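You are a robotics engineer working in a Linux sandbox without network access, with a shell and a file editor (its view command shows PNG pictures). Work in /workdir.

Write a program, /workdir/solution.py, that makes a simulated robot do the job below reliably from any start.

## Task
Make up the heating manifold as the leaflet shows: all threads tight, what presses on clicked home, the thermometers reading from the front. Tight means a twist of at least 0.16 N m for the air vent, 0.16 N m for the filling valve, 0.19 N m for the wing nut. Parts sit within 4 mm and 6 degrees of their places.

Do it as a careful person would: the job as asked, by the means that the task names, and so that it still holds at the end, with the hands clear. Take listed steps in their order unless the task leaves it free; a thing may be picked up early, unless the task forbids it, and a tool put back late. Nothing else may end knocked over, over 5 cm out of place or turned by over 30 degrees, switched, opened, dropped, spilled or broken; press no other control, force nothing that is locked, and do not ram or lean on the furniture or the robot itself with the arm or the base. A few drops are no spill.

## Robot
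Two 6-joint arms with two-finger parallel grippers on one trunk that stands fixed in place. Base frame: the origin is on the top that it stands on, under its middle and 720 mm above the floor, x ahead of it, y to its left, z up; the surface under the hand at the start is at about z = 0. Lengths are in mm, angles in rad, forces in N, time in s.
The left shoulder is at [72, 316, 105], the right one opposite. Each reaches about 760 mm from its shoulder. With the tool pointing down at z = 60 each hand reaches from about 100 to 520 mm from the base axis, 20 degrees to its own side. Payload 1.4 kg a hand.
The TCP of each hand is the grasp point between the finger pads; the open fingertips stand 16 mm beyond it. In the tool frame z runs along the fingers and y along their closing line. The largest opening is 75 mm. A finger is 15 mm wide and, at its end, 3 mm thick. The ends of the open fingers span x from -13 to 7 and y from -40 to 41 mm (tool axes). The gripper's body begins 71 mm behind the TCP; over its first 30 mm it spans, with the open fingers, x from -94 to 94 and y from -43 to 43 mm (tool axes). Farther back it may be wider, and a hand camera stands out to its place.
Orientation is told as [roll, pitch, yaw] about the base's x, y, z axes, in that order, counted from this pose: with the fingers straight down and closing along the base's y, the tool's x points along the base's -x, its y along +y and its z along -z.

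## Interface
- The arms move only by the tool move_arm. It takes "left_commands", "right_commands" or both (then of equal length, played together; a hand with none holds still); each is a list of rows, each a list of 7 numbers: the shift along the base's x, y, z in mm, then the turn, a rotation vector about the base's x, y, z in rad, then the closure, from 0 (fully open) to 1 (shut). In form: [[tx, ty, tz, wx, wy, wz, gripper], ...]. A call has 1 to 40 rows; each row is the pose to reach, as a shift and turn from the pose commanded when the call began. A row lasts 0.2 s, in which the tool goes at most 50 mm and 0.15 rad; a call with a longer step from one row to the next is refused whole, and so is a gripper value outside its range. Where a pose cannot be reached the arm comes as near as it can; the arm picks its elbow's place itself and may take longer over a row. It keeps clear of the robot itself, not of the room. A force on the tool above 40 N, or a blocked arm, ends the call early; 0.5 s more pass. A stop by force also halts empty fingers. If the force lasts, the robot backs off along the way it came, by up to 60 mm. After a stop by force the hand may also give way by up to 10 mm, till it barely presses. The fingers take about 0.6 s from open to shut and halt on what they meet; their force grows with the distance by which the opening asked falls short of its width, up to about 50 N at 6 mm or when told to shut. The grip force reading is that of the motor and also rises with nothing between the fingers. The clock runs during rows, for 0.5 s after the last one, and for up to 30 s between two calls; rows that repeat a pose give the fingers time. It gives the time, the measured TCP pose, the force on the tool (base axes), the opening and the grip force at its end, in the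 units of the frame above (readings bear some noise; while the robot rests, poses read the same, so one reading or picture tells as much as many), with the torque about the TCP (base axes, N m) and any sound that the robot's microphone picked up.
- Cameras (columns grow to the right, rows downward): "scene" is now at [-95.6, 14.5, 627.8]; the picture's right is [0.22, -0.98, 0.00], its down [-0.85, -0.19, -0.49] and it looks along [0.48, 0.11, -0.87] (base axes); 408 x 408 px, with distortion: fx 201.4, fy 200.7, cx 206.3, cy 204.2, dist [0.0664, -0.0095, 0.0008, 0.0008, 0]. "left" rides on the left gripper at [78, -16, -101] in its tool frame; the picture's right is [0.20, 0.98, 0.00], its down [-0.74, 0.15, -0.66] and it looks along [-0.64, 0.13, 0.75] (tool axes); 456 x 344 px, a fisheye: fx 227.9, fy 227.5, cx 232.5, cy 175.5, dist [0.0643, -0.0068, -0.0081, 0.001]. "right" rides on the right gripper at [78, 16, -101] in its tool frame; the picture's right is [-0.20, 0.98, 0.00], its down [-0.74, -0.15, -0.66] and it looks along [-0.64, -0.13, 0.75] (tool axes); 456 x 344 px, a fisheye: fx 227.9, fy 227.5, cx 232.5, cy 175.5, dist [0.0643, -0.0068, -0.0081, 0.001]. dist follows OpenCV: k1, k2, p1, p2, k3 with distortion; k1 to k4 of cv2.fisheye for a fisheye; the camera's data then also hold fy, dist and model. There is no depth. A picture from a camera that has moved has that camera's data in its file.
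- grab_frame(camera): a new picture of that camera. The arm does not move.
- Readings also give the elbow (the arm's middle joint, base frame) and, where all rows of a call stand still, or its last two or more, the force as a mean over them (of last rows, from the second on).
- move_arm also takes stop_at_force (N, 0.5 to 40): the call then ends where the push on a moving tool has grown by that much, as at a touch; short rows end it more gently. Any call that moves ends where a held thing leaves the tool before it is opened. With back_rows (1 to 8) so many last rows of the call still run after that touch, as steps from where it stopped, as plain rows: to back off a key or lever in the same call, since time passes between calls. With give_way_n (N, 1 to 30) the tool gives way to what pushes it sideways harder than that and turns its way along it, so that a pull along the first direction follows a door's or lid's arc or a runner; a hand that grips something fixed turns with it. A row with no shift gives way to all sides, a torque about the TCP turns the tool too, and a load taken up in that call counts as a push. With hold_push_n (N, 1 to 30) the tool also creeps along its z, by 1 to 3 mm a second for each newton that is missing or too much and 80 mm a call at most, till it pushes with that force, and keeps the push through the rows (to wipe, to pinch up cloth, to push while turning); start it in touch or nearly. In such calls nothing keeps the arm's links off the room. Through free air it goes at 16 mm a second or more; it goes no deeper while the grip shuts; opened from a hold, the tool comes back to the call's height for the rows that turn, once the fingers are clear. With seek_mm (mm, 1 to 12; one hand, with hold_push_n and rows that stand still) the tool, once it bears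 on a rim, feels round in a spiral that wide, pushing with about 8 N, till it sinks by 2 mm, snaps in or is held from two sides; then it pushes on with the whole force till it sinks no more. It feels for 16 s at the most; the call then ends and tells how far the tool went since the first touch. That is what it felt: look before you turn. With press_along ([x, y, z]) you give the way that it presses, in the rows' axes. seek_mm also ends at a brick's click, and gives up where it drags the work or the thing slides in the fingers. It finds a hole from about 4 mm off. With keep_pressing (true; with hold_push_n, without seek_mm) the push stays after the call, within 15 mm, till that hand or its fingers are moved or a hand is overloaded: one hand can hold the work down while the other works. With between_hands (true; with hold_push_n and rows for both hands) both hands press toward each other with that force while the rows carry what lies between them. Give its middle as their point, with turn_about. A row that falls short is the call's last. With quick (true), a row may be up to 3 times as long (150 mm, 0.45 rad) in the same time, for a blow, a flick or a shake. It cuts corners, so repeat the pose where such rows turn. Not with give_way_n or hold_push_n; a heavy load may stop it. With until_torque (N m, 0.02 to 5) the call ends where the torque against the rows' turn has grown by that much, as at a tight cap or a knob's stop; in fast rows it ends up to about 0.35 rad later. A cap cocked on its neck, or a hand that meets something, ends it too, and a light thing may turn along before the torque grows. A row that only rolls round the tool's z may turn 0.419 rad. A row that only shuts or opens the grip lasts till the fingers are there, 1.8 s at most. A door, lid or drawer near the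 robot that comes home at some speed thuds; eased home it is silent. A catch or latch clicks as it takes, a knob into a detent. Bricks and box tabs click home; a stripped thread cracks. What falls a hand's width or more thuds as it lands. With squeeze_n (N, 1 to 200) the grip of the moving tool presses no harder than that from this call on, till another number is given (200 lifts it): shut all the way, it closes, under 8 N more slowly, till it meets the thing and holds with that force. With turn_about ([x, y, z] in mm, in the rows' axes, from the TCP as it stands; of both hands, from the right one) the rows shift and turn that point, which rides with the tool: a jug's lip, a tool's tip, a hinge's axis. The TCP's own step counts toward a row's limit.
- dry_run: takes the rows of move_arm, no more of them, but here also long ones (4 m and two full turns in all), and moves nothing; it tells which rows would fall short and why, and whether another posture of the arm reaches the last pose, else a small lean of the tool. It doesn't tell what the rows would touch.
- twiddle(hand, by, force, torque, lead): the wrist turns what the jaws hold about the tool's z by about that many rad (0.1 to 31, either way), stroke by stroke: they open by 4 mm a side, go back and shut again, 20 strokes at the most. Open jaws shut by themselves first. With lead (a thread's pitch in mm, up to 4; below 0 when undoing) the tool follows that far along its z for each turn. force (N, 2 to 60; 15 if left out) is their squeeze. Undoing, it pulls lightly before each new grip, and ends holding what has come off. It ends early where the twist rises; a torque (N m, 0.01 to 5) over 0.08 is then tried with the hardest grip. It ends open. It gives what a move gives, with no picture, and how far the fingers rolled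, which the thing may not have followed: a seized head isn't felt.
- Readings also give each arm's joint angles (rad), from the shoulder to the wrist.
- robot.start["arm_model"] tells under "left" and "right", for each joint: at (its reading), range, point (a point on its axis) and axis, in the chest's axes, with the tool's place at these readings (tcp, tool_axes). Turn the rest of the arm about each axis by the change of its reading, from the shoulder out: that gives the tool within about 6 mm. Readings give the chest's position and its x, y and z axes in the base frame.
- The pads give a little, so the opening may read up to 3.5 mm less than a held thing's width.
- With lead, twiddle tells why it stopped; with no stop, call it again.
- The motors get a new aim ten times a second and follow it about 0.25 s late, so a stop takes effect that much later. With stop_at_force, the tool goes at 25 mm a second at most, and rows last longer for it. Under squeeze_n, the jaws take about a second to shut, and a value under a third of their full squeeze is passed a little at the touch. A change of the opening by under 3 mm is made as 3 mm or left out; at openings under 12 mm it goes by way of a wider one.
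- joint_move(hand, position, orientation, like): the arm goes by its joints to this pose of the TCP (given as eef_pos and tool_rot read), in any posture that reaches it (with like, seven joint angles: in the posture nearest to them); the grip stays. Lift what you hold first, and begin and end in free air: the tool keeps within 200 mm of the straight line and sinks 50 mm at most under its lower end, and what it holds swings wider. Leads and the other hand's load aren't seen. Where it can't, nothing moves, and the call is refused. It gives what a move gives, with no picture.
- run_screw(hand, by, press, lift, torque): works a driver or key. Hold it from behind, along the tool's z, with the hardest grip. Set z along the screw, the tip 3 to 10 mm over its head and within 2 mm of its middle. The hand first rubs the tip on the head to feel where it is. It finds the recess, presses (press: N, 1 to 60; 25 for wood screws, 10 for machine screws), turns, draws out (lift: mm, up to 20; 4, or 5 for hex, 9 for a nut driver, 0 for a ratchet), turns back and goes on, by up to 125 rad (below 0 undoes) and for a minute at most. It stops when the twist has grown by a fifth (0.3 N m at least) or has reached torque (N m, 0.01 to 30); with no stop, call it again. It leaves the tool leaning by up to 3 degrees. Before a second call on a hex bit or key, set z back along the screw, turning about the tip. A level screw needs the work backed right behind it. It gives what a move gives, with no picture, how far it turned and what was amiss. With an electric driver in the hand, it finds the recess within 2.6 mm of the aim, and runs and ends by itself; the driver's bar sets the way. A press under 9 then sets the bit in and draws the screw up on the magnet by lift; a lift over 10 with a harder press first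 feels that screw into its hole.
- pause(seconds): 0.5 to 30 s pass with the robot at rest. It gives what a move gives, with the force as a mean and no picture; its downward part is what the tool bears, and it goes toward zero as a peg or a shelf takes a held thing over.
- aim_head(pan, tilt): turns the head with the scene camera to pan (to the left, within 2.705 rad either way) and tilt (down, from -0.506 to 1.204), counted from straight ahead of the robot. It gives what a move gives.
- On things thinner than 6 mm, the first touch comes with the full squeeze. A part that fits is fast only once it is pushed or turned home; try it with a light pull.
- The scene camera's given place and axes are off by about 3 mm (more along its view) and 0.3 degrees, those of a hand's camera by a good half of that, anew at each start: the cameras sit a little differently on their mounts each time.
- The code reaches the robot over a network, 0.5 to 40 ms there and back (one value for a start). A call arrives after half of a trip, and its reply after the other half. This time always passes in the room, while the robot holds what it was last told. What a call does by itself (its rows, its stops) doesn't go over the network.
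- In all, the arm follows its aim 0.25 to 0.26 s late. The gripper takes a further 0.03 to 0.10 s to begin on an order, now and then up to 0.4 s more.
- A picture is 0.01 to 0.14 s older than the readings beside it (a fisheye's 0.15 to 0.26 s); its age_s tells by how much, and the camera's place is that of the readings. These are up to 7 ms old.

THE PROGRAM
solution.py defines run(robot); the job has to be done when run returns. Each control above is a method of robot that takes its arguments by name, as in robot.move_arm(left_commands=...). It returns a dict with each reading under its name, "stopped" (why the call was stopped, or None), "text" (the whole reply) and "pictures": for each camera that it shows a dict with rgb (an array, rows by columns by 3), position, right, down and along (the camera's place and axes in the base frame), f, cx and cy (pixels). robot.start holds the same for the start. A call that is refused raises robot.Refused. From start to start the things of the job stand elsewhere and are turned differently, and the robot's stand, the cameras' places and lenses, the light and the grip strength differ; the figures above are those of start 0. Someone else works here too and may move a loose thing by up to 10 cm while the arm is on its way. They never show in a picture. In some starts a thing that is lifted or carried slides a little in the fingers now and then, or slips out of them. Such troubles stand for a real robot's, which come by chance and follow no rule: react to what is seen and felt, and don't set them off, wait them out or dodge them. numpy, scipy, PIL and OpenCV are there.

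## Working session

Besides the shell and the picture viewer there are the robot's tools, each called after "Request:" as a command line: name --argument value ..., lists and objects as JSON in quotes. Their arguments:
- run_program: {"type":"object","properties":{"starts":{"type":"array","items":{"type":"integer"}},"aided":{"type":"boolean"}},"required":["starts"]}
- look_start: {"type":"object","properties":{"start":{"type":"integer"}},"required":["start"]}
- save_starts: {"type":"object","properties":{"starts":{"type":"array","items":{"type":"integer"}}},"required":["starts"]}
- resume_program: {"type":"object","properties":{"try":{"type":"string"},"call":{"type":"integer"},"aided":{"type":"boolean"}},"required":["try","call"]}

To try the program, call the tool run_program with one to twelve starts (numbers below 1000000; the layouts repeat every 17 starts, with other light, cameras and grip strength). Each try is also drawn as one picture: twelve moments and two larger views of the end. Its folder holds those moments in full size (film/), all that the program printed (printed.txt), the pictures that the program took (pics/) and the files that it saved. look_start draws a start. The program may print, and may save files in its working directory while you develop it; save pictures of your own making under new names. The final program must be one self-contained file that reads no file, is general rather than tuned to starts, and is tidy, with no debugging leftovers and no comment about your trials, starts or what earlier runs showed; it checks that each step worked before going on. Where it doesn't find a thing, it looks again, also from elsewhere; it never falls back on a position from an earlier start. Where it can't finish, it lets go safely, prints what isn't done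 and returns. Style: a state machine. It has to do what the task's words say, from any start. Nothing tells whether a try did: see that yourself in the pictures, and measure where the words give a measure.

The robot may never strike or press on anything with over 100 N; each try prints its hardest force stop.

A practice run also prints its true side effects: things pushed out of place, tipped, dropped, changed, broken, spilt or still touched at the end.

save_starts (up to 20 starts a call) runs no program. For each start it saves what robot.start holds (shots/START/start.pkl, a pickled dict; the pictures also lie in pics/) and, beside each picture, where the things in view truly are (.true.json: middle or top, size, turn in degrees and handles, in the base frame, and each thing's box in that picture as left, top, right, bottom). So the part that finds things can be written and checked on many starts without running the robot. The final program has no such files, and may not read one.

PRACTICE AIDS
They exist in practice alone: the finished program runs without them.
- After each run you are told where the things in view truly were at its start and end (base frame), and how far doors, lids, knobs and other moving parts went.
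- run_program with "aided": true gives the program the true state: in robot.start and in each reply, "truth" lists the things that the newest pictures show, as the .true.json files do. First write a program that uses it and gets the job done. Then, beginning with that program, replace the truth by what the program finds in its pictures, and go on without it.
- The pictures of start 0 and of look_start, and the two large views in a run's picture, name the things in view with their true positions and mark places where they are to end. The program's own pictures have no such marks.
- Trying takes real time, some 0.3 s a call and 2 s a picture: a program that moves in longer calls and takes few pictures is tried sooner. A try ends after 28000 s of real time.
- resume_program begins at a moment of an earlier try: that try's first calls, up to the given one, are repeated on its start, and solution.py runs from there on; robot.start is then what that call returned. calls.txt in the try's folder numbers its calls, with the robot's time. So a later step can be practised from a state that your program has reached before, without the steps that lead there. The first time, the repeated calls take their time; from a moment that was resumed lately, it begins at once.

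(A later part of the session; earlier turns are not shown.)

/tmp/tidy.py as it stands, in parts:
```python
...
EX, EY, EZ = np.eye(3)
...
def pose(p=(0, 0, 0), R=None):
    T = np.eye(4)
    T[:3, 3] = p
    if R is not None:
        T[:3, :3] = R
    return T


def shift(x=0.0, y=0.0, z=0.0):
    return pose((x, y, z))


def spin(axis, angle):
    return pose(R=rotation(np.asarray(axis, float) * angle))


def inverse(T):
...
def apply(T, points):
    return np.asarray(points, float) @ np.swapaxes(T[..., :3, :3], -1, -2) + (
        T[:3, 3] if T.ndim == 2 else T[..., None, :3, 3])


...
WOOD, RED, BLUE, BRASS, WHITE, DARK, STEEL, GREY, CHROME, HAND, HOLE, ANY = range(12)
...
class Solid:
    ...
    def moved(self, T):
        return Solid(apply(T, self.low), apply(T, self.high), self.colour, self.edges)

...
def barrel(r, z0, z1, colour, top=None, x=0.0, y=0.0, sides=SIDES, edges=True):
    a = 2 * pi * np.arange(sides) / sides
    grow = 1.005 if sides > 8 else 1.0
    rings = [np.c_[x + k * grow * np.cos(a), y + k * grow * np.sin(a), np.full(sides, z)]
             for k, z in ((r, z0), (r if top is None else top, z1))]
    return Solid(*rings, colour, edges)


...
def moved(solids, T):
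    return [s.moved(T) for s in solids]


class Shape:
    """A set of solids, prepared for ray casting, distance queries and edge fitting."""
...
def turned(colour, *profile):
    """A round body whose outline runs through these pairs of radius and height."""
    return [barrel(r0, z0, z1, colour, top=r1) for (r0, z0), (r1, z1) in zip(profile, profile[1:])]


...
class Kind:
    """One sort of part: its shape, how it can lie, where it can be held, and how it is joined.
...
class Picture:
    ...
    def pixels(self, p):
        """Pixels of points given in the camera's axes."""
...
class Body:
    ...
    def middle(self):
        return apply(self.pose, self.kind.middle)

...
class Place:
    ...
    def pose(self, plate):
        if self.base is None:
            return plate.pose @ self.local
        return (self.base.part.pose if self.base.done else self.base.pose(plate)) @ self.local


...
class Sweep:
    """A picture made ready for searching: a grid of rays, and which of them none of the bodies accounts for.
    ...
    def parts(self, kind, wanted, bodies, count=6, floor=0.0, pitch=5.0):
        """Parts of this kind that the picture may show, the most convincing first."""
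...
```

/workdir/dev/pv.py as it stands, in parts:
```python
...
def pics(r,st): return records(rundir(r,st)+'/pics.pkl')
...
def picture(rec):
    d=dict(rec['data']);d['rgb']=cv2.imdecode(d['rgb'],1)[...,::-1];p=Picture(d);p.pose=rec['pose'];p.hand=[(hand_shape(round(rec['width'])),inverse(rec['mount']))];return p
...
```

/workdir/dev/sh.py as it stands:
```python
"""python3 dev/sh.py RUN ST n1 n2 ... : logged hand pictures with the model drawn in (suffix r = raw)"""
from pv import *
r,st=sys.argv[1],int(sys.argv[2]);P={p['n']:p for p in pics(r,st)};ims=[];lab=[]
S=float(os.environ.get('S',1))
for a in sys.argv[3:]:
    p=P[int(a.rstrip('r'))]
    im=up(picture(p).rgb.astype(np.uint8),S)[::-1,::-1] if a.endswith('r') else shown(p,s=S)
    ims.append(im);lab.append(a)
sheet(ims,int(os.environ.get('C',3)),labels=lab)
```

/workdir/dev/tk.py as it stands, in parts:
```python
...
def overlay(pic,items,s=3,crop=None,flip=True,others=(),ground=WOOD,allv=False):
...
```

View /workdir/v/a.png

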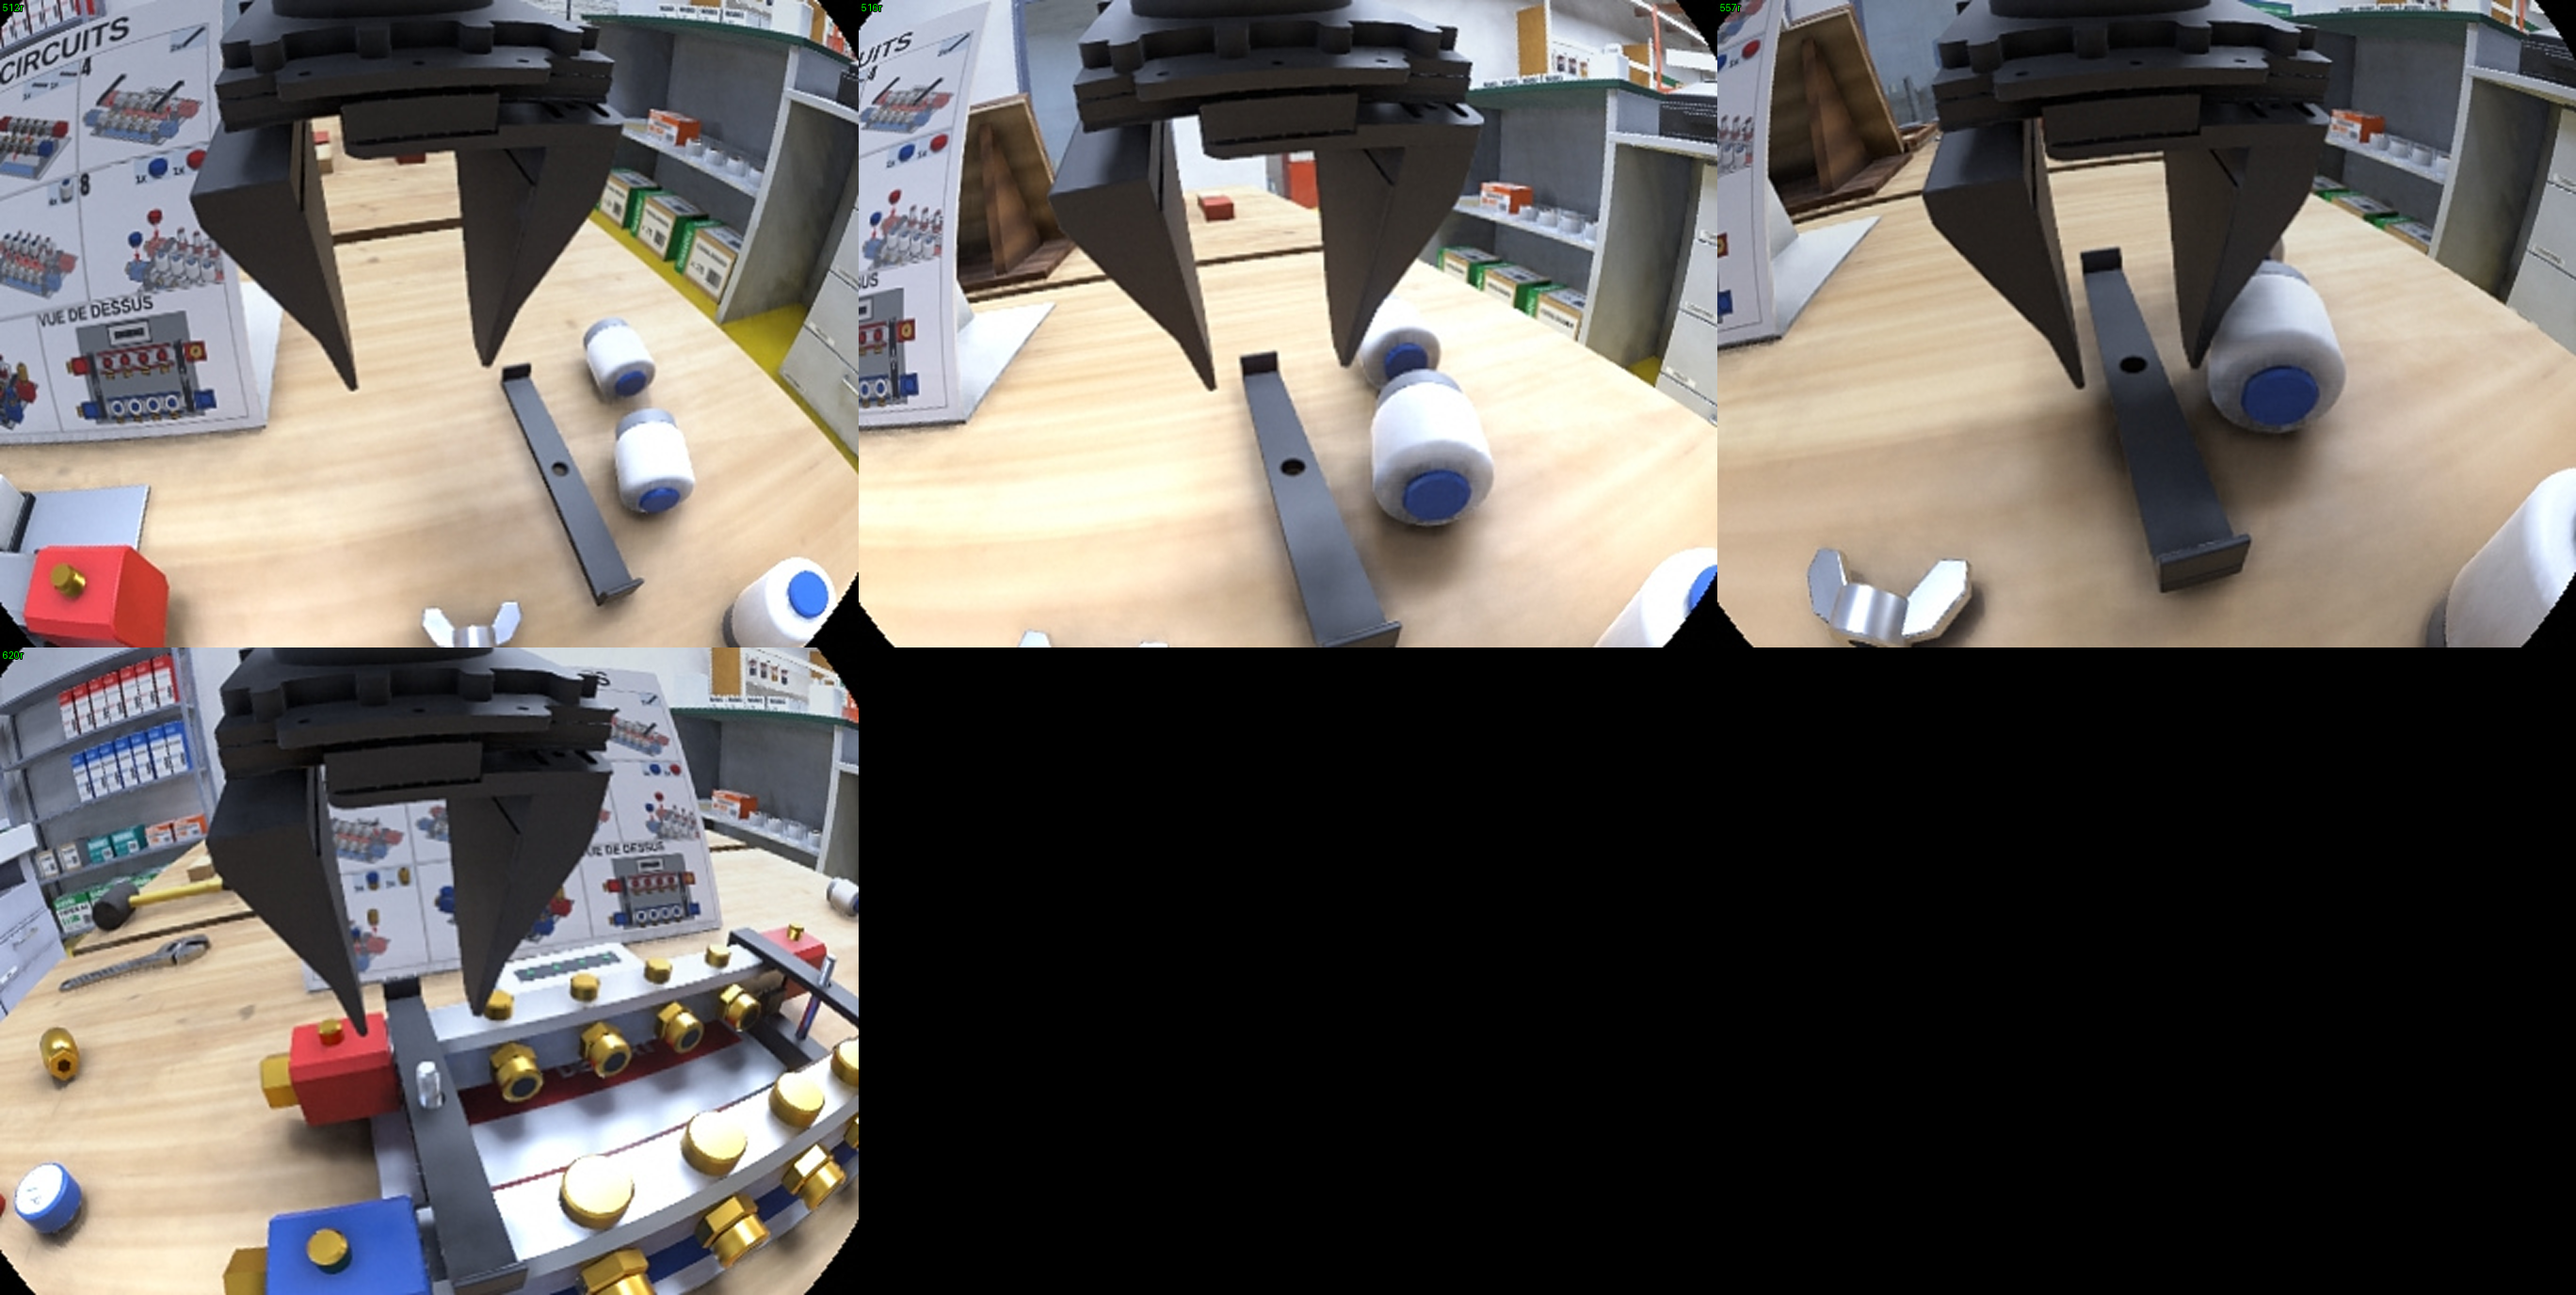

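```bash
cd /workdir/dev; S=1 python3 sh.py 20 57 1938r 2060r 2237r 2442r 2639r 2848r; tail -3 ../runs/020_start57/log.txt | cut -c1-200; cat ../src/b_shape.py | sed -n 1,136p
```

```text
5330 3193 checkpoint 3193
5330 3193 STATE finish
5343 3197 END ['actuator 4', 'blue thermometer'] setbacks 21 cpu 1.05e+03 rss 309
# --------------------------------------------------------------------------------------- solid models

WOOD, RED, BLUE, BRASS, WHITE, DARK, STEEL, GREY, CHROME, HAND, HOLE, ANY = range(12)
SIDES = 24


class Solid:
    """A convex piece of one colour, spanned by two rings of corners."""

    def __init__(self, low, high, colour, edges=True):
        self.low, self.high = np.array(low, float), np.array(high, float)
        self.colour, self.edges = colour, edges and colour != ANY

    def moved(self, T):
        return Solid(apply(T, self.low), apply(T, self.high), self.colour, self.edges)

    def planes(self):
        low, high = self.low, self.high
        low2, high2 = np.roll(low, -1, 0), np.roll(high, -1, 0)
        normal = unit(np.vstack([np.cross(high2 - low, high - low2),
                                 np.cross(low, low2).sum(0), np.cross(high, high2).sum(0)]))
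        on = np.vstack([(low + low2 + high + high2) / 4, low.mean(0), high.mean(0)])
        normal *= np.sign((normal * (on - on.mean(0))).sum(1))[:, None]
        return normal, (normal * on).sum(1)


def box(x0, x1, y0, y1, z0, z1, colour, edges=True):
    ring = [(x0, y0), (x1, y0), (x1, y1), (x0, y1)]
    return Solid([(x, y, z0) for x, y in ring], [(x, y, z1) for x, y in ring], colour, edges=edges)


def barrel(r, z0, z1, colour, top=None, x=0.0, y=0.0, sides=SIDES, edges=True):
    a = 2 * pi * np.arange(sides) / sides
    grow = 1.005 if sides > 8 else 1.0
    rings = [np.c_[x + k * grow * np.cos(a), y + k * grow * np.sin(a), np.full(sides, z)]
             for k, z in ((r, z0), (r if top is None else top, z1))]
    return Solid(*rings, colour, edges)


def prism(corners, axis, start, end, colour):
    """The polygon with these corners, drawn out along one of the three axes."""
    return Solid(*[np.insert(np.array(corners, float), axis, at, 1) for at in (start, end)], colour)


def chamfered(a, b, c):
    return np.array([(a, b - c), (a - c, b), (c - a, b), (-a, b - c), (-a, c - b), (c - a, -b), (a - c, -b), (a, c - b)])


def moved(solids, T):
    return [s.moved(T) for s in solids]


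class Shape:
    """A set of solids, prepared for ray casting, distance queries and edge fitting."""

    def __init__(self, solids, spacing=2.0):
        self.solids, self.spacing = solids, spacing
        self.colour = np.array([s.colour for s in solids], int)
        self.normal = np.zeros((len(solids), SIDES + 2, 3))
        self.offset = np.full((len(solids), SIDES + 2), 1e6)
        self.centre, self.radius = np.zeros((len(solids), 3)), np.zeros(len(solids))
        for i, s in enumerate(solids):
            normal, offset = s.planes()
            self.normal[i, :len(normal)], self.offset[i, :len(normal)] = normal, offset
            corners = np.vstack([s.low, s.high])
            self.centre[i] = corners.mean(0)
            self.radius[i] = np.linalg.norm(corners - self.centre[i], axis=1).max()
        self.corners = np.vstack([np.vstack([s.low, s.high]) for s in solids])
        self.low, self.high = self.corners.min(0), self.corners.max(0)
        self._edges = None

    def edges(self):
        """Points along all edges: place, direction, the two faces' normals and the solid's number."""
        if self._edges is None:
            out = []
            for i, s in enumerate(self.solids):
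                if not s.edges:
                    continue
                n, face = len(s.low), self.normal[i]
                k = np.arange(n)
                a = np.vstack([s.low, s.high, s.low])
                b = np.vstack([np.roll(s.low, -1, 0), np.roll(s.high, -1, 0), s.high])
                second = np.r_[np.full(n, n), np.full(n, n + 1), (k - 1) % n]
                count = np.maximum(1, np.round(np.linalg.norm(b - a, axis=1) / self.spacing)).astype(int)
                e = np.repeat(np.arange(3 * n), count)
                t = (np.arange(len(e)) - np.repeat(np.cumsum(count) - count, count) + 0.5) / count[e]
                out.append((a[e] + t[:, None] * (b - a)[e], unit(b - a)[e], face[e % n], face[second[e]],
                            np.full(len(e), i)))
            self._edges = [np.concatenate(column) for column in zip(*out)]
        return self._edges

    def skin(self, count, numbers=None):
        """Points spread evenly over the surface (of these solids), with their normals, colours and the area of each."""
        faces = []
        for number in range(len(self.solids)) if numbers is None else numbers:
            s, normal = self.solids[number], self.normal[number]
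            k, low, high = np.arange(len(s.low)), s.low, s.high
            low2, high2 = np.roll(low, -1, 0), np.roll(high, -1, 0)
            triangles = ((low, low2, high), (high, high2, low2),
                         (low, low2, 0 * low + low.mean(0)), (high, high2, 0 * high + high.mean(0)))
            faces.append((np.concatenate([np.stack(t, 1) for t in triangles]),
                          normal[np.r_[k, k, 0 * k + len(k), 0 * k + len(k) + 1]], np.full(4 * len(k), s.colour)))
        corner, normal, colour = (np.concatenate(column) for column in zip(*faces))
        area = np.linalg.norm(np.cross(corner[:, 1] - corner[:, 0], corner[:, 2] - corner[:, 0]), axis=1) / 2
        face = np.searchsorted(np.cumsum(area), (np.arange(count) + 0.5) / count * area.sum())
        point = np.einsum('nk,nkj->nj', np.random.default_rng(0).dirichlet(np.ones(3), count), corner[face])
        outer = self.distance(point + 0.03 * normal[face]) > 0.015
        return point[outer], normal[face[outer]], colour[face[outer]], area.sum() / count

    def cast(self, origin, rays):
        """Distance to, and number of, the first solid that each unit ray meets (inf and -1 for none)."""
        to = self.centre - origin
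        ray, solid = np.nonzero((to * to).sum(1) - np.maximum(rays @ to.T, 0) ** 2 < self.radius ** 2)
        depth, hit = np.full(len(rays), np.inf), np.full(len(rays), -1)
        if len(ray):
            rate = np.einsum('pfk,pk->pf', self.normal[solid], rays[ray]) + 1e-12
            t = (self.offset - self.normal @ origin)[solid] / rate
            enter, leave = np.where(rate < 0, t, -np.inf).max(1), np.where(rate > 0, t, np.inf).min(1)
            order = np.nonzero((enter < leave) & (enter > 0))[0]
            order = order[np.argsort(-enter[order])]
            depth[ray[order]], hit[ray[order]] = enter[order], solid[order]
        return depth, hit

    def distance(self, points, reach=30.0):
        """Signed distance of each point from the shape, near enough, and at most reach."""
        out = np.full(len(points), reach)
        near = np.nonzero(np.all((points > self.low - reach) & (points < self.high + reach), 1))[0]
        if len(near):
            p = points[near]
            square = (p * p).sum(1)[:, None] - 2 * p @ self.centre.T + (self.centre ** 2).sum(1)
            point, solid = np.nonzero(square < (self.radius + reach) ** 2)
            d = (np.einsum('pfk,pk->pf', self.normal[solid], p[point]) - self.offset[solid]).max(1)
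            np.minimum.at(out, near[point], d)
        return out
```

View /workdir/v/a.png

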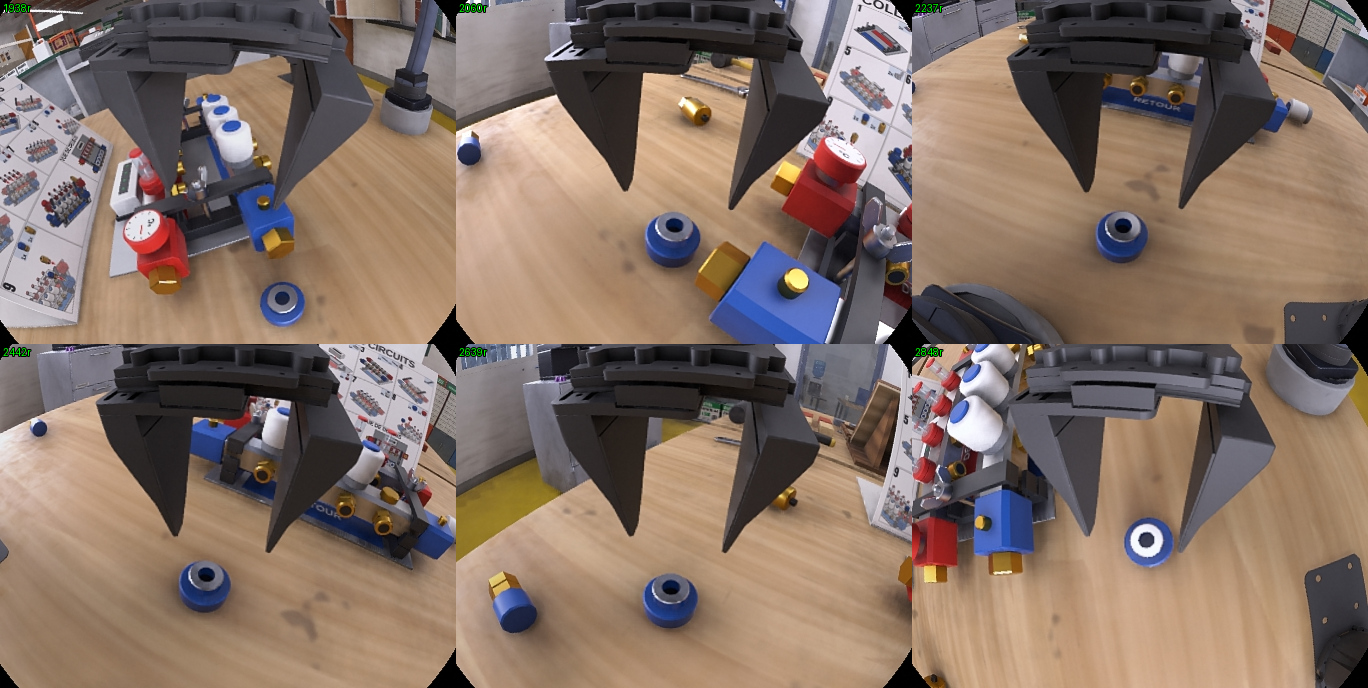

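```bash
cd /workdir
sed -n 110,244p src/i_bench.py; grep -h -B4 "left the tool" runs/0*/log.txt | grep "grip .*bar\|hold .*bar" | wc -l
```

```text
                continue
            yield arm.look()

    def free_views(self, arm, postures):
        return self.room.clearance(arm, postures, OPEN) > 18

    def calibrate(self, arm):
        """Looks at the plate from several sides and fits the error of the arm's readings to what is seen."""
        room, pictures, found = self.room, [], 0
        self.sample[arm] = arm.look()
        points = apply(room.plate.pose, [(x, y, PLATE_TOP) for x in (-70, 0, 70) for y in (-110, 0, 110)])
        postures, sight = self.planner.viewpoints(arm, self.sample[arm], points)
        postures = postures[np.argsort(-sight.sum(1))[:160]]
        weights = np.array([2, 2, 2, 1, 1, 0.7])
        for picture in self.tour(arm, spread_out(postures[self.free_views(arm, postures)] * weights, 7) / weights):
            pictures.append(picture)
            found += self.sight_plate(picture, wide=found < 3)
        if found < 3:
            raise Trouble(f'the {arm.hand} camera does not make out the plate')
        arm.find_mount(pictures)
        self.recalibrate()
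        return pictures

    def sight_plate(self, picture, wide):
        """Adds a sighting of the plate to the calibration; wide allows for a camera pose that is still rough."""
        room = self.room
        picture.update()
        T = inverse(picture.pose) @ room.plate.pose
        starts = [spin(axis, 0.06) @ T for axis in (EX, -EX, EY, -EY)] * wide + [T]
        others = picture.hand + in_camera(picture, room.bodies(room.plate)) * (not wide)
        fits = [fit_edges(picture, self.plate, S, information([20] * 3 + [0.1] * 3), others, anchor=T,
                          spans=(20, 14, 10, 6, 4, 2.5, 2)) for S in starts]
        fit = max(fits, key=lambda fit: fit.count)
        if fit.support < 0.7 or fit.count < 120:
            return False
        self.calibration.sightings.append((picture, fit))
        self.recalibrate()
        return True

    def recalibrate(self):
        """Refits the arms' errors to all that they have seen before the work began, and moves the parts to suit."""
        if not self.calibrated:
            self.calibration.landmarks = [(apply(part.rest, part.kind.middle)[2], part.views)
                                          for part in self.room.parts if len(part.views) > 1]
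            self.calibration.solve(self.room.plate.pose)
        for part in self.room.parts:
            if part.picture is not None and part.picture.arm is not None:
                part.picture.update()
                part.pose = part.picture.pose @ part.fit.pose
                part.pose = part.settled(part.picture.pose[:3, 3], self.room.floor(part.middle))

    def cells(self, on_plate=False):
        """A grid of points over the part of the bench on which loose parts may lie, or over the plate."""
        p = np.array([(x, y, 15.0) for x in range(90, 760, 40) for y in range(-700, 701, 40)])
        near = self.room.plate.shape.distance(apply(inverse(self.room.plate.pose), p)) < 12
        return p[self.room.on_bench(p) & (near == on_plate)]

    def scan(self, arm, points, most=9):
        """Pictures of those of the points that are on the arm's side, from as few postures as will do."""
        points = points[points[:, 1] * SIDE[arm.hand] < 30]
        if not len(points):
            return
        postures, sight = self.planner.viewpoints(arm, self.sample[arm], points)
        sight *= self.planner.random.uniform(0.8, 1, (len(sight), 1))
        chosen, seen = [], np.zeros(len(points))
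        while len(chosen) < most:
            gain = np.maximum(sight - seen, 0).sum(1)
            k = int(np.argmax(gain))
            if gain[k] < max(0.3, 0.012 * len(points)):
                break
            if self.free_views(arm, postures[k:k + 1])[0]:
                chosen.append(postures[k])
                seen = np.maximum(seen, np.minimum(1.4 * sight[k], 1))
            sight[k] = 0
        yield from self.tour(arm, chosen)

    def take_in(self, picture, kinds, on_plate=False):
        """Adds the parts of these kinds that the picture shows to what is known.

        Once the bench has been surveyed, only what no convincing part accounts for is searched. What is seen near the
        trail of a lost part gets the benefit of the doubt.
        """
        picture.update()
        room, eye = self.room, picture.pose[:3, 3]
        fixed = [body for body in room.bodies() if body.kind not in kinds or body.place is not None
                 or self.calibrated and body.merit > CONVINCING]
        sweep = Sweep(picture, [body for body in fixed if not (on_plate and body is room.plate)])
        for kind in kinds:
            found = sweep.parts(kind, lambda p: room.on_bench(p) & (np.linalg.norm(p - eye, axis=1) < 450), fixed,
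                                kind.count + 1 + 4 * self.calibrated, PLATE_TOP * on_plate)
            for part in found:
                part.merit += 0.2 * ramp(-length((part.middle - self.trail)[:2]), -150, -60) * (part.merit < CONVINCING)
            room.add(found)
            sure = [part for part in found if part.merit > CONVINCING and part in room.parts]
            fixed = fixed + sure
            sweep.hide(in_camera(picture, sure))
        self.recalibrate()

    def take_stock(self):
        """Finds everything on the bench, and looks again for what is missing."""
        kinds, pictures = list(KINDS.values()), []
        self.clear_the_view()
        self.find_fixtures()
        for arm in self.arms:
            for picture in itertools.chain(self.calibrate(arm), self.scan(arm, self.cells())):
                self.take_in(picture, kinds)
                pictures.append(picture)
        self.calibrated = True
        for picture in pictures:
            self.take_in(picture, self.missing(merit=0.62))
        for arm in 2 * self.arms[::-1]:
            self.room.keep_best()
            log('missing', [kind.name for kind in self.missing()])
            self.seek(arm, self.cells(), self.missing(), lambda: not self.missing())
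        self.room.keep_best()

    def seek(self, arm, points, kinds, enough, on_plate=False):
        """Looks over these points for parts of these kinds, till enough are found."""
        for picture in () if enough() else self.scan(arm, points):
            self.take_in(picture, kinds, on_plate)
            if enough():
                return

    def look_for(self, kind, near):
        """Seeks a loose part: first round the point near, then all over the bench, and last on the plate."""
        def found():
            return any(part.merit > 0.33 for part in self.room.loose(kind))

        cells = self.cells()
        arms = sorted(self.arms, key=lambda arm: length(arm_base(arm.hand) - near))
        for points, on_plate in ((cells[np.linalg.norm(cells - near, axis=1) < 170], False), (cells, False),
                                 (self.cells(True), True)):
            for arm in arms:
                self.seek(arm, points, [kind], found, on_plate)
        self.room.keep_best()
1
```

```bash
cd /workdir; sed -n 1,245p src/d_vision.py | grep -v '^$' | sed -n 1,215p
```

```text
# --------------------------------------------------------------------------------------------- vision
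GRAIN_FLOOR = 12.0
class Picture:
    """One camera picture with its lens model and, per pixel, how well it suits each colour."""
    def __init__(self, data):
        self.rgb = np.ascontiguousarray(data['rgb'])
        self.fisheye = data.get('model') == 'fisheye'
        self.focal = np.array([data['f'], data.get('fy', data['f'])])
        self.middle = np.array([data['cx'], data['cy']])
        self.dist = np.r_[np.asarray(data.get('dist', []), float), np.zeros(5)]
        u, _, vt = np.linalg.svd(np.array([data['right'], data['down'], data['along']], float).T)
        self.pose = pose(data['position'], u @ vt)
        self.size = np.array(self.rgb.shape[1::-1])
        self.hand, self.arm, self.q, self.opening = [], None, None, None
    def update(self):
        """For a hand's camera: takes its true pose, and that of the hand before it, from what is known of the arm."""
        self.pose = self.arm.tool(self.q) @ self.arm.mount
        self.hand = [(hand_shape(round(self.opening)), inverse(self.arm.mount))]
    @functools.lru_cache(2)
    def layers(self):
        """The picture in floats, its grain and its colours. These are bulky, so only the latest ones are kept."""
        rgb = self.rgb.astype(np.float32)
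        grain = self._grain(rgb)
        return rgb, grain, self._colours(rgb, grain)
    @staticmethod
    def _grain(rgb):
        """Per pixel, the sharpness of an edge there (0 to 1) and twice the angle of its normal, as a complex number."""
        light = np.sqrt(rgb + 8)
        slope = cv2.Sobel(light, -1, 1, 0) + 1j * cv2.Sobel(light, -1, 0, 1)
        square = (slope ** 2).sum(2)
        real, imaginary, size = (cv2.GaussianBlur(v, (0, 0), 0.7) for v in (square.real, square.imag, (abs(slope) ** 2).sum(2)))
        return (real + 1j * imaginary) / (size + GRAIN_FLOOR)
    @staticmethod
    def _colours(rgb, grain):
        r, g, b = np.log(cv2.GaussianBlur(rgb, (0, 0), 0.6) + 8).transpose(2, 0, 1)
        u, v, light = r - g, b - g, (r + g + b) / 3
        wood = (u > 0.07) & (u < 0.32) & (v < -0.06) & (v > -0.36) & (light > 4.4) & (r < 5.55)
        usual = np.median(np.c_[u[wood], v[wood], light[wood]], 0) if wood.sum() > 1500 else (0.17, -0.17, 5.0)
        clipped, yellow = ramp(r, 5.53, 5.56), ramp(v / usual[1], 0.2, 0.5)
        u, v, level = u - usual[0] + 0.17, v - usual[1] - 0.17, usual[2]
        red = ramp(u + 0.35 * np.minimum(v, 0), 0.25, 0.45)
        blue = ramp(v - u, 0.35, 0.6)
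        brass = ramp(-v, 0.33, 0.52) * (1 - red)
        plain = np.clip(1 - red - blue - brass, 0, 1)
        warm, dim = np.maximum(ramp(u - v, 0.14, 0.27), clipped * yellow), ramp(level - light, 0.35, 0.7)
        neutral = plain * (1 - warm)
        busy = ramp(cv2.GaussianBlur(abs(grain), (0, 0), 1.5), 0.25, 0.55)
        brass = np.maximum(brass, 0.6 * clipped * plain * cv2.dilate(np.float32(brass), np.ones((9, 9))))
        suits = np.zeros(rgb.shape[:2] + (ANY + 1,), np.float32)
        for colour, value in ((WOOD, plain * warm), (RED, red), (BLUE, blue), (BRASS, brass), (STEEL, neutral),
                              (GREY, neutral), (WHITE, neutral * (1 - 0.6 * dim)), (HAND, plain * dim), (HOLE, 0.7),
                              (DARK, neutral * ramp(level - light, 0.1, 0.45)), (CHROME, np.maximum(neutral, 0.55 * plain * busy))):
            suits[..., colour] = value
        return suits
    def pixels(self, p):
        """Pixels of points given in the camera's axes."""
        d, x, y, z = self.dist, p[..., 0], p[..., 1], p[..., 2]
        if self.fisheye:
            r = np.hypot(x, y) + 1e-9
            a = np.minimum(np.arctan2(r, z), 1.5)
            s = a * a
            k = a * (1 + s * (d[0] + s * (d[1] + s * (d[2] + s * d[3])))) / r
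            x, y = x * k, y * k
        else:
            z = np.maximum(z, 0.45 * np.hypot(x, y))
            x, y = x / z, y / z
            s = x * x + y * y
            k = 1 + s * (d[0] + s * (d[1] + s * d[4]))
            x, y = (x * k + 2 * d[2] * x * y + d[3] * (s + 2 * x * x), y * k + d[2] * (s + 2 * y * y) + 2 * d[3] * x * y)
        return np.stack([x, y], -1) * self.focal + self.middle
    def rays(self, uv):
        """Unit rays, in the camera's axes, through the given pixels."""
        goal = (np.asarray(uv, float) - self.middle) / self.focal
        guess = goal.copy()
        for _ in range(6):
            if self.fisheye:
                a = np.linalg.norm(guess, axis=-1, keepdims=True) + 1e-9
                ray = np.concatenate([guess * np.sin(a) / a, np.cos(a)], -1)
            else:
                ray = unit(np.concatenate([guess, np.ones_like(guess[..., :1])], -1))
            guess += 0.87 * (goal - (self.pixels(ray) - self.middle) / self.focal)
        return ray
    def inside(self, uv, rim=3):
        ok = np.all((uv > rim) & (uv < self.size - 1 - rim), -1)
        return ok & (np.linalg.norm(uv - self.size / 2, axis=-1) < 246 - rim) if self.fisheye else ok
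    def suit(self, uv, colour):
        x, y = (np.clip(np.rint(uv[..., k]).astype(int), 0, self.size[k] - 1) for k in (0, 1))
        return self.layers()[2][y, x, colour]
    def edge_at(self, uv, normal):
        """How well an edge with this normal shows at each place (-1 to 1)."""
        x, y = (np.clip(np.rint(uv[..., k]).astype(int), 0, self.size[k] - 1) for k in (0, 1))
        return (self.layers()[1][y, x] * (normal[..., 0] - 1j * normal[..., 1]) ** 2).real
    def colour_at(self, uv):
        grid = np.ascontiguousarray(uv, np.float32)
        return cv2.remap(self.layers()[0], grid[..., 0], grid[..., 1], cv2.INTER_LINEAR, borderMode=cv2.BORDER_REPLICATE)
def first_hit(bodies, rays):
    """Depth and colour of what each ray from the camera meets first; bodies are (shape, pose in the camera)."""
    depth, colour = np.full(len(rays), np.inf), np.full(len(rays), -1)
    for shape, T in bodies:
        d, solid = shape.cast(inverse(T)[:3, 3], rays @ T[:3, :3])
        nearer = d < depth
        depth[nearer], colour[nearer] = d[nearer], shape.colour[solid[nearer]]
    return depth, colour
def outline(picture, shape, T, others, ground):
    """The edge points of a shape at T (camera axes) that should show, with the colours inside and outside.
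    Chrome takes on any colour, but its creases show as well as its outline.
    """
    point, along, face_a, face_b, solid = shape.edges()
    sight = point - inverse(T)[:3, 3]
    a, b = (face_a * sight).sum(1), (face_b * sight).sum(1)
    crease = (shape.colour[solid] == CHROME) & (a < 0) & ((face_a * face_b).sum(1) < 0.6)
    index = np.nonzero((a * b < 0) | crease)[0]
    p = apply(T, point[index])
    uv = picture.pixels(p)
    tangent = picture.pixels(p + 0.2 * along[index] @ T[:3, :3].T) - uv
    normal = unit(tangent[:, ::-1] * (1, -1))
    outward = unit(np.cross(p, along[index] @ T[:3, :3].T))
    outward *= np.sign((outward * ((face_a + face_b)[index] @ T[:3, :3].T)).sum(1))[:, None]
    normal *= np.sign((normal * (picture.pixels(p + 0.2 * outward) - uv)).sum(1))[:, None]
    reach = np.linalg.norm(p, axis=1)
    density = np.linalg.norm(tangent, axis=1) / 0.2 * shape.spacing
    keep = picture.inside(uv) & (density > 0.25)
    index, p, normal, outward, reach, density = (v[keep] for v in (index, p, normal, outward, reach, density))
    bodies, step = [(shape, T)] + others, outward * (reach / picture.focal[0])[:, None]
    depth, colour = first_hit(bodies, unit(np.concatenate([p - 0.3 * step, p + 0.6 * step, p - 2.2 * step, p + 2.2 * step])))
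    depth, colour = depth.reshape(4, -1), colour.reshape(4, -1)
    own = shape.colour[solid[index]]
    colour[colour < 0] = ground
    keep = ((colour[0] == own) & (depth[0] > reach - 6) & (depth[1] > reach - 4) & (colour[1] != own)
            & (colour[2] == own) & (colour[3] == colour[1]) & (colour[1] != HAND))
    keep = np.where(own == CHROME, (depth[:2].max(0) > reach - 1) & (colour[2:] != HAND).all(0), keep)
    return index[keep], normal[keep], own[keep], colour[1][keep], np.minimum(density[keep] / 3, 1)
def find_edges(picture, uv, normal, inner, outer, span):
    """Along each normal, the offset (pixels) and quality of the colour step that suits the two colours best."""
    offsets = np.arange(-span - 2, span + 2.1, 0.5)
    line = uv[:, None] + offsets[None, :, None] * normal[:, None]
    side = (normal[:, ::-1] * (1, -1))[:, None]
    rgb = (picture.colour_at(line - side) + picture.colour_at(line) + picture.colour_at(line + side)) / 3
    slope = np.linalg.norm(rgb[:, 4:] - rgb[:, :-4], axis=2) + np.linalg.norm(rgb[:, 3:-1] - rgb[:, 1:-3], axis=2)
    left, mid, right = slope[:, 1:-3], slope[:, 2:-2], slope[:, 3:-1]
    a, b = picture.suit(line, inner[:, None]), picture.suit(line, outer[:, None])
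    evidence = np.clip(np.maximum(a[:, :-8] - a[:, 8:], b[:, 8:] - b[:, :-8]), 0, 1)
    evidence = np.where(inner[:, None] == CHROME, 0.5 * picture.edge_at(line[:, 4:-4], normal[:, None]) + 0.1,
                        (0.15 + evidence) * (0.3 + 0.7 * a[:, :-8]) / 1.15)
    quality = (mid >= left) * (mid > right) * evidence * mid / (mid + 40)
    centres = offsets[4:-4]
    best = np.argmax(quality * np.exp(-0.5 * (centres / (0.7 * span)) ** 2), 1)
    rows = np.arange(len(uv))
    left, mid, right = left[rows, best], mid[rows, best], right[rows, best]
    fine = 0.25 * (right - left) / np.maximum(2 * mid - left - right, 1e-6)
    return centres[best] + np.clip(fine, -0.25, 0.25) + 0.15, quality[rows, best]
def find_pattern(picture, uv, normal, weight, span):
    """Where edge points show best if they are shifted and turned as a whole, whatever the colours."""
    reach, centre = np.arange(-round(1.5 * span), round(1.5 * span) + 1), uv.mean(0)
    steps = np.stack(np.meshgrid(reach, reach), -1).reshape(-1, 1, 2)
    turns = [rotation(angle * EZ)[:2, :2] for angle in np.linspace(-0.07, 0.07, 7) * math.sqrt(span)]
    scores = np.array([picture.edge_at(centre + (uv - centre) @ R + steps, normal @ R) @ weight for R in turns])
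    turn, step = np.unravel_index(np.argmax(scores), scores.shape)
    return centre + (uv - centre) @ turns[turn] + steps[step]
class Fit:
    """A fitted pose and its covariance; support and count tell how many of the model's edges were found on it.
    bare is the share of its outline beside which the bench shows where it should.
    """
    def __init__(self, T, cov, support=0.0, count=0.0, bare=0.0):
        self.pose, self.cov, self.support, self.count, self.bare = T, cov, support, count, bare
def fit_edges(picture, shape, T, prior, others=(), ground=WOOD, spans=(10, 6, 4, 2.5, 2), anchor=None):
    """Fits the pose T (camera axes) of a shape to the picture's edges.
    prior is the information matrix of the step from anchor to the result. others only hide edges or lie behind them.
    """
    anchor = T if anchor is None else anchor
    fit = Fit(T, np.linalg.inv(prior))
    for span in spans:
        index, normal, inner, outer, density = outline(picture, shape, T, list(others), ground)
        if len(index) < 6:
            return Fit(T, fit.cov)
        point = shape.edges()[0][index]
        uv = picture.pixels(apply(T, point))
        if span > 3 and (inner == CHROME).all():
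            found, quality = find_pattern(picture, uv, normal, density, span), 0.4
        else:
            offset, quality = find_edges(picture, uv, normal, inner, outer, span)
            found = uv + normal * offset[:, None]
        for scale in (0.6 * span, 0.4 * span, 0.25 * span, 0.25 * span):
            p = apply(T, point)
            uv = picture.pixels(p)
            miss = ((found - uv) * normal).sum(1)
            rate = np.stack([((picture.pixels(p + 0.1 * e) - uv) * normal).sum(1) / 0.1 for e in np.eye(3)], 1)
            J = np.c_[rate, np.cross(p - T[:3, 3], rate)]
            weight = density * quality / (1 + (miss / scale) ** 2) ** 2 / max(0.5, 0.3 * span) ** 2
            cov = np.linalg.inv(J.T @ (J * weight[:, None]) + prior)
            T = nudged(T, cov @ (J.T @ (weight * miss) - prior @ difference(T, anchor)))
        good = np.where(inner == CHROME, picture.edge_at(uv, normal) / 0.6, (np.abs(miss) < 1.0) & (quality > 0.08))
        count = float(np.clip(density @ good, 0, density.sum()))
        bare = picture.suit(uv + 3 * normal, WOOD) @ (outer == WOOD) / max(1, (outer == WOOD).sum())
        fit = Fit(T, cov, count / density.sum(), count, bare)
    return fit
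def fit_widely(picture, shape, starts, prior, others, spans, anchor=None, enough=0.85, favour=1.15):
    """The best of the fits from several poses; an earlier one is kept unless a later one is favour times as good."""
    best = None
    for T in starts:
        fit = fit_edges(picture, shape, T, prior, others, spans=spans, anchor=anchor)
        if best is None or fit.support * fit.count > favour * best.support * best.count:
            best = fit
        if best.support > enough and best.count > 30:
            break
    return best
def information(spread, R=np.eye(3), lever=(0, 0, 0)):
    """Information matrix of a pose whose six spreads are given in the axes R, for the point lever from its origin."""
    B = np.kron(np.eye(2), R.T)
    B[:3, 3:] = R.T @ np.cross(lever, np.eye(3))
    return B.T @ np.diag(1 / np.asarray(spread, float) ** 2) @ B
```

```bash
cd /workdir/dev; cat > t104.py <<'EOF'
from pv import *
P={p['n']:p for p in pics(20,57)}
solids=[barrel(11,0,10.8,STEEL)]+turned(BLUE,(20,10.8),(20,24.4),(18.5,25.9))+[barrel(5.3,-0.05,0,HOLE)]
sh=Shape(moved(solids,shift(z=25.9)@spin(EY,pi)),1.5);ims=[]
for n in (2060,2237,2442,2639,2848,2173):
    n=min(P,key=lambda k:abs(k-n));rec=P[n];pic=picture(rec)
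    K=Kind('x',1,sh.solids,[((0,0,12),BLUE)],[((0,0,8),None,40,8)],'press',24,(1,1))
    F=Sweep(pic,[]).parts(K,lambda p:np.linalg.norm(p-pic.pose[:3,3],axis=1)<300,[],3)
    print(n,[(f.middle.round(1),round(f.merit,2)) for f in F])
    it=[(sh,inverse(pic.pose)@F[0].pose)]
    c=pic.pixels(apply(it[0][1],sh.corners.mean(0)));crop=(c[0]-42,c[1]-42,c[0]+42,c[1]+42)
    ims.append(np.vstack([overlay(pic,[],3,crop),overlay(pic,it,3,crop,allv=True)]))
cv2.imwrite('../v/a.png',np.hstack([i[:500,:250] for i in ims])[...,::-1])
EOF
python3 t104.py
```

```text
2060 []Traceback (most recent call last):
  File "/workdir/dev/t104.py", line 10, in <module>
    it=[(sh,inverse(pic.pose)@F[0].pose)]
                              ~^^^
IndexError: list index out of range
```

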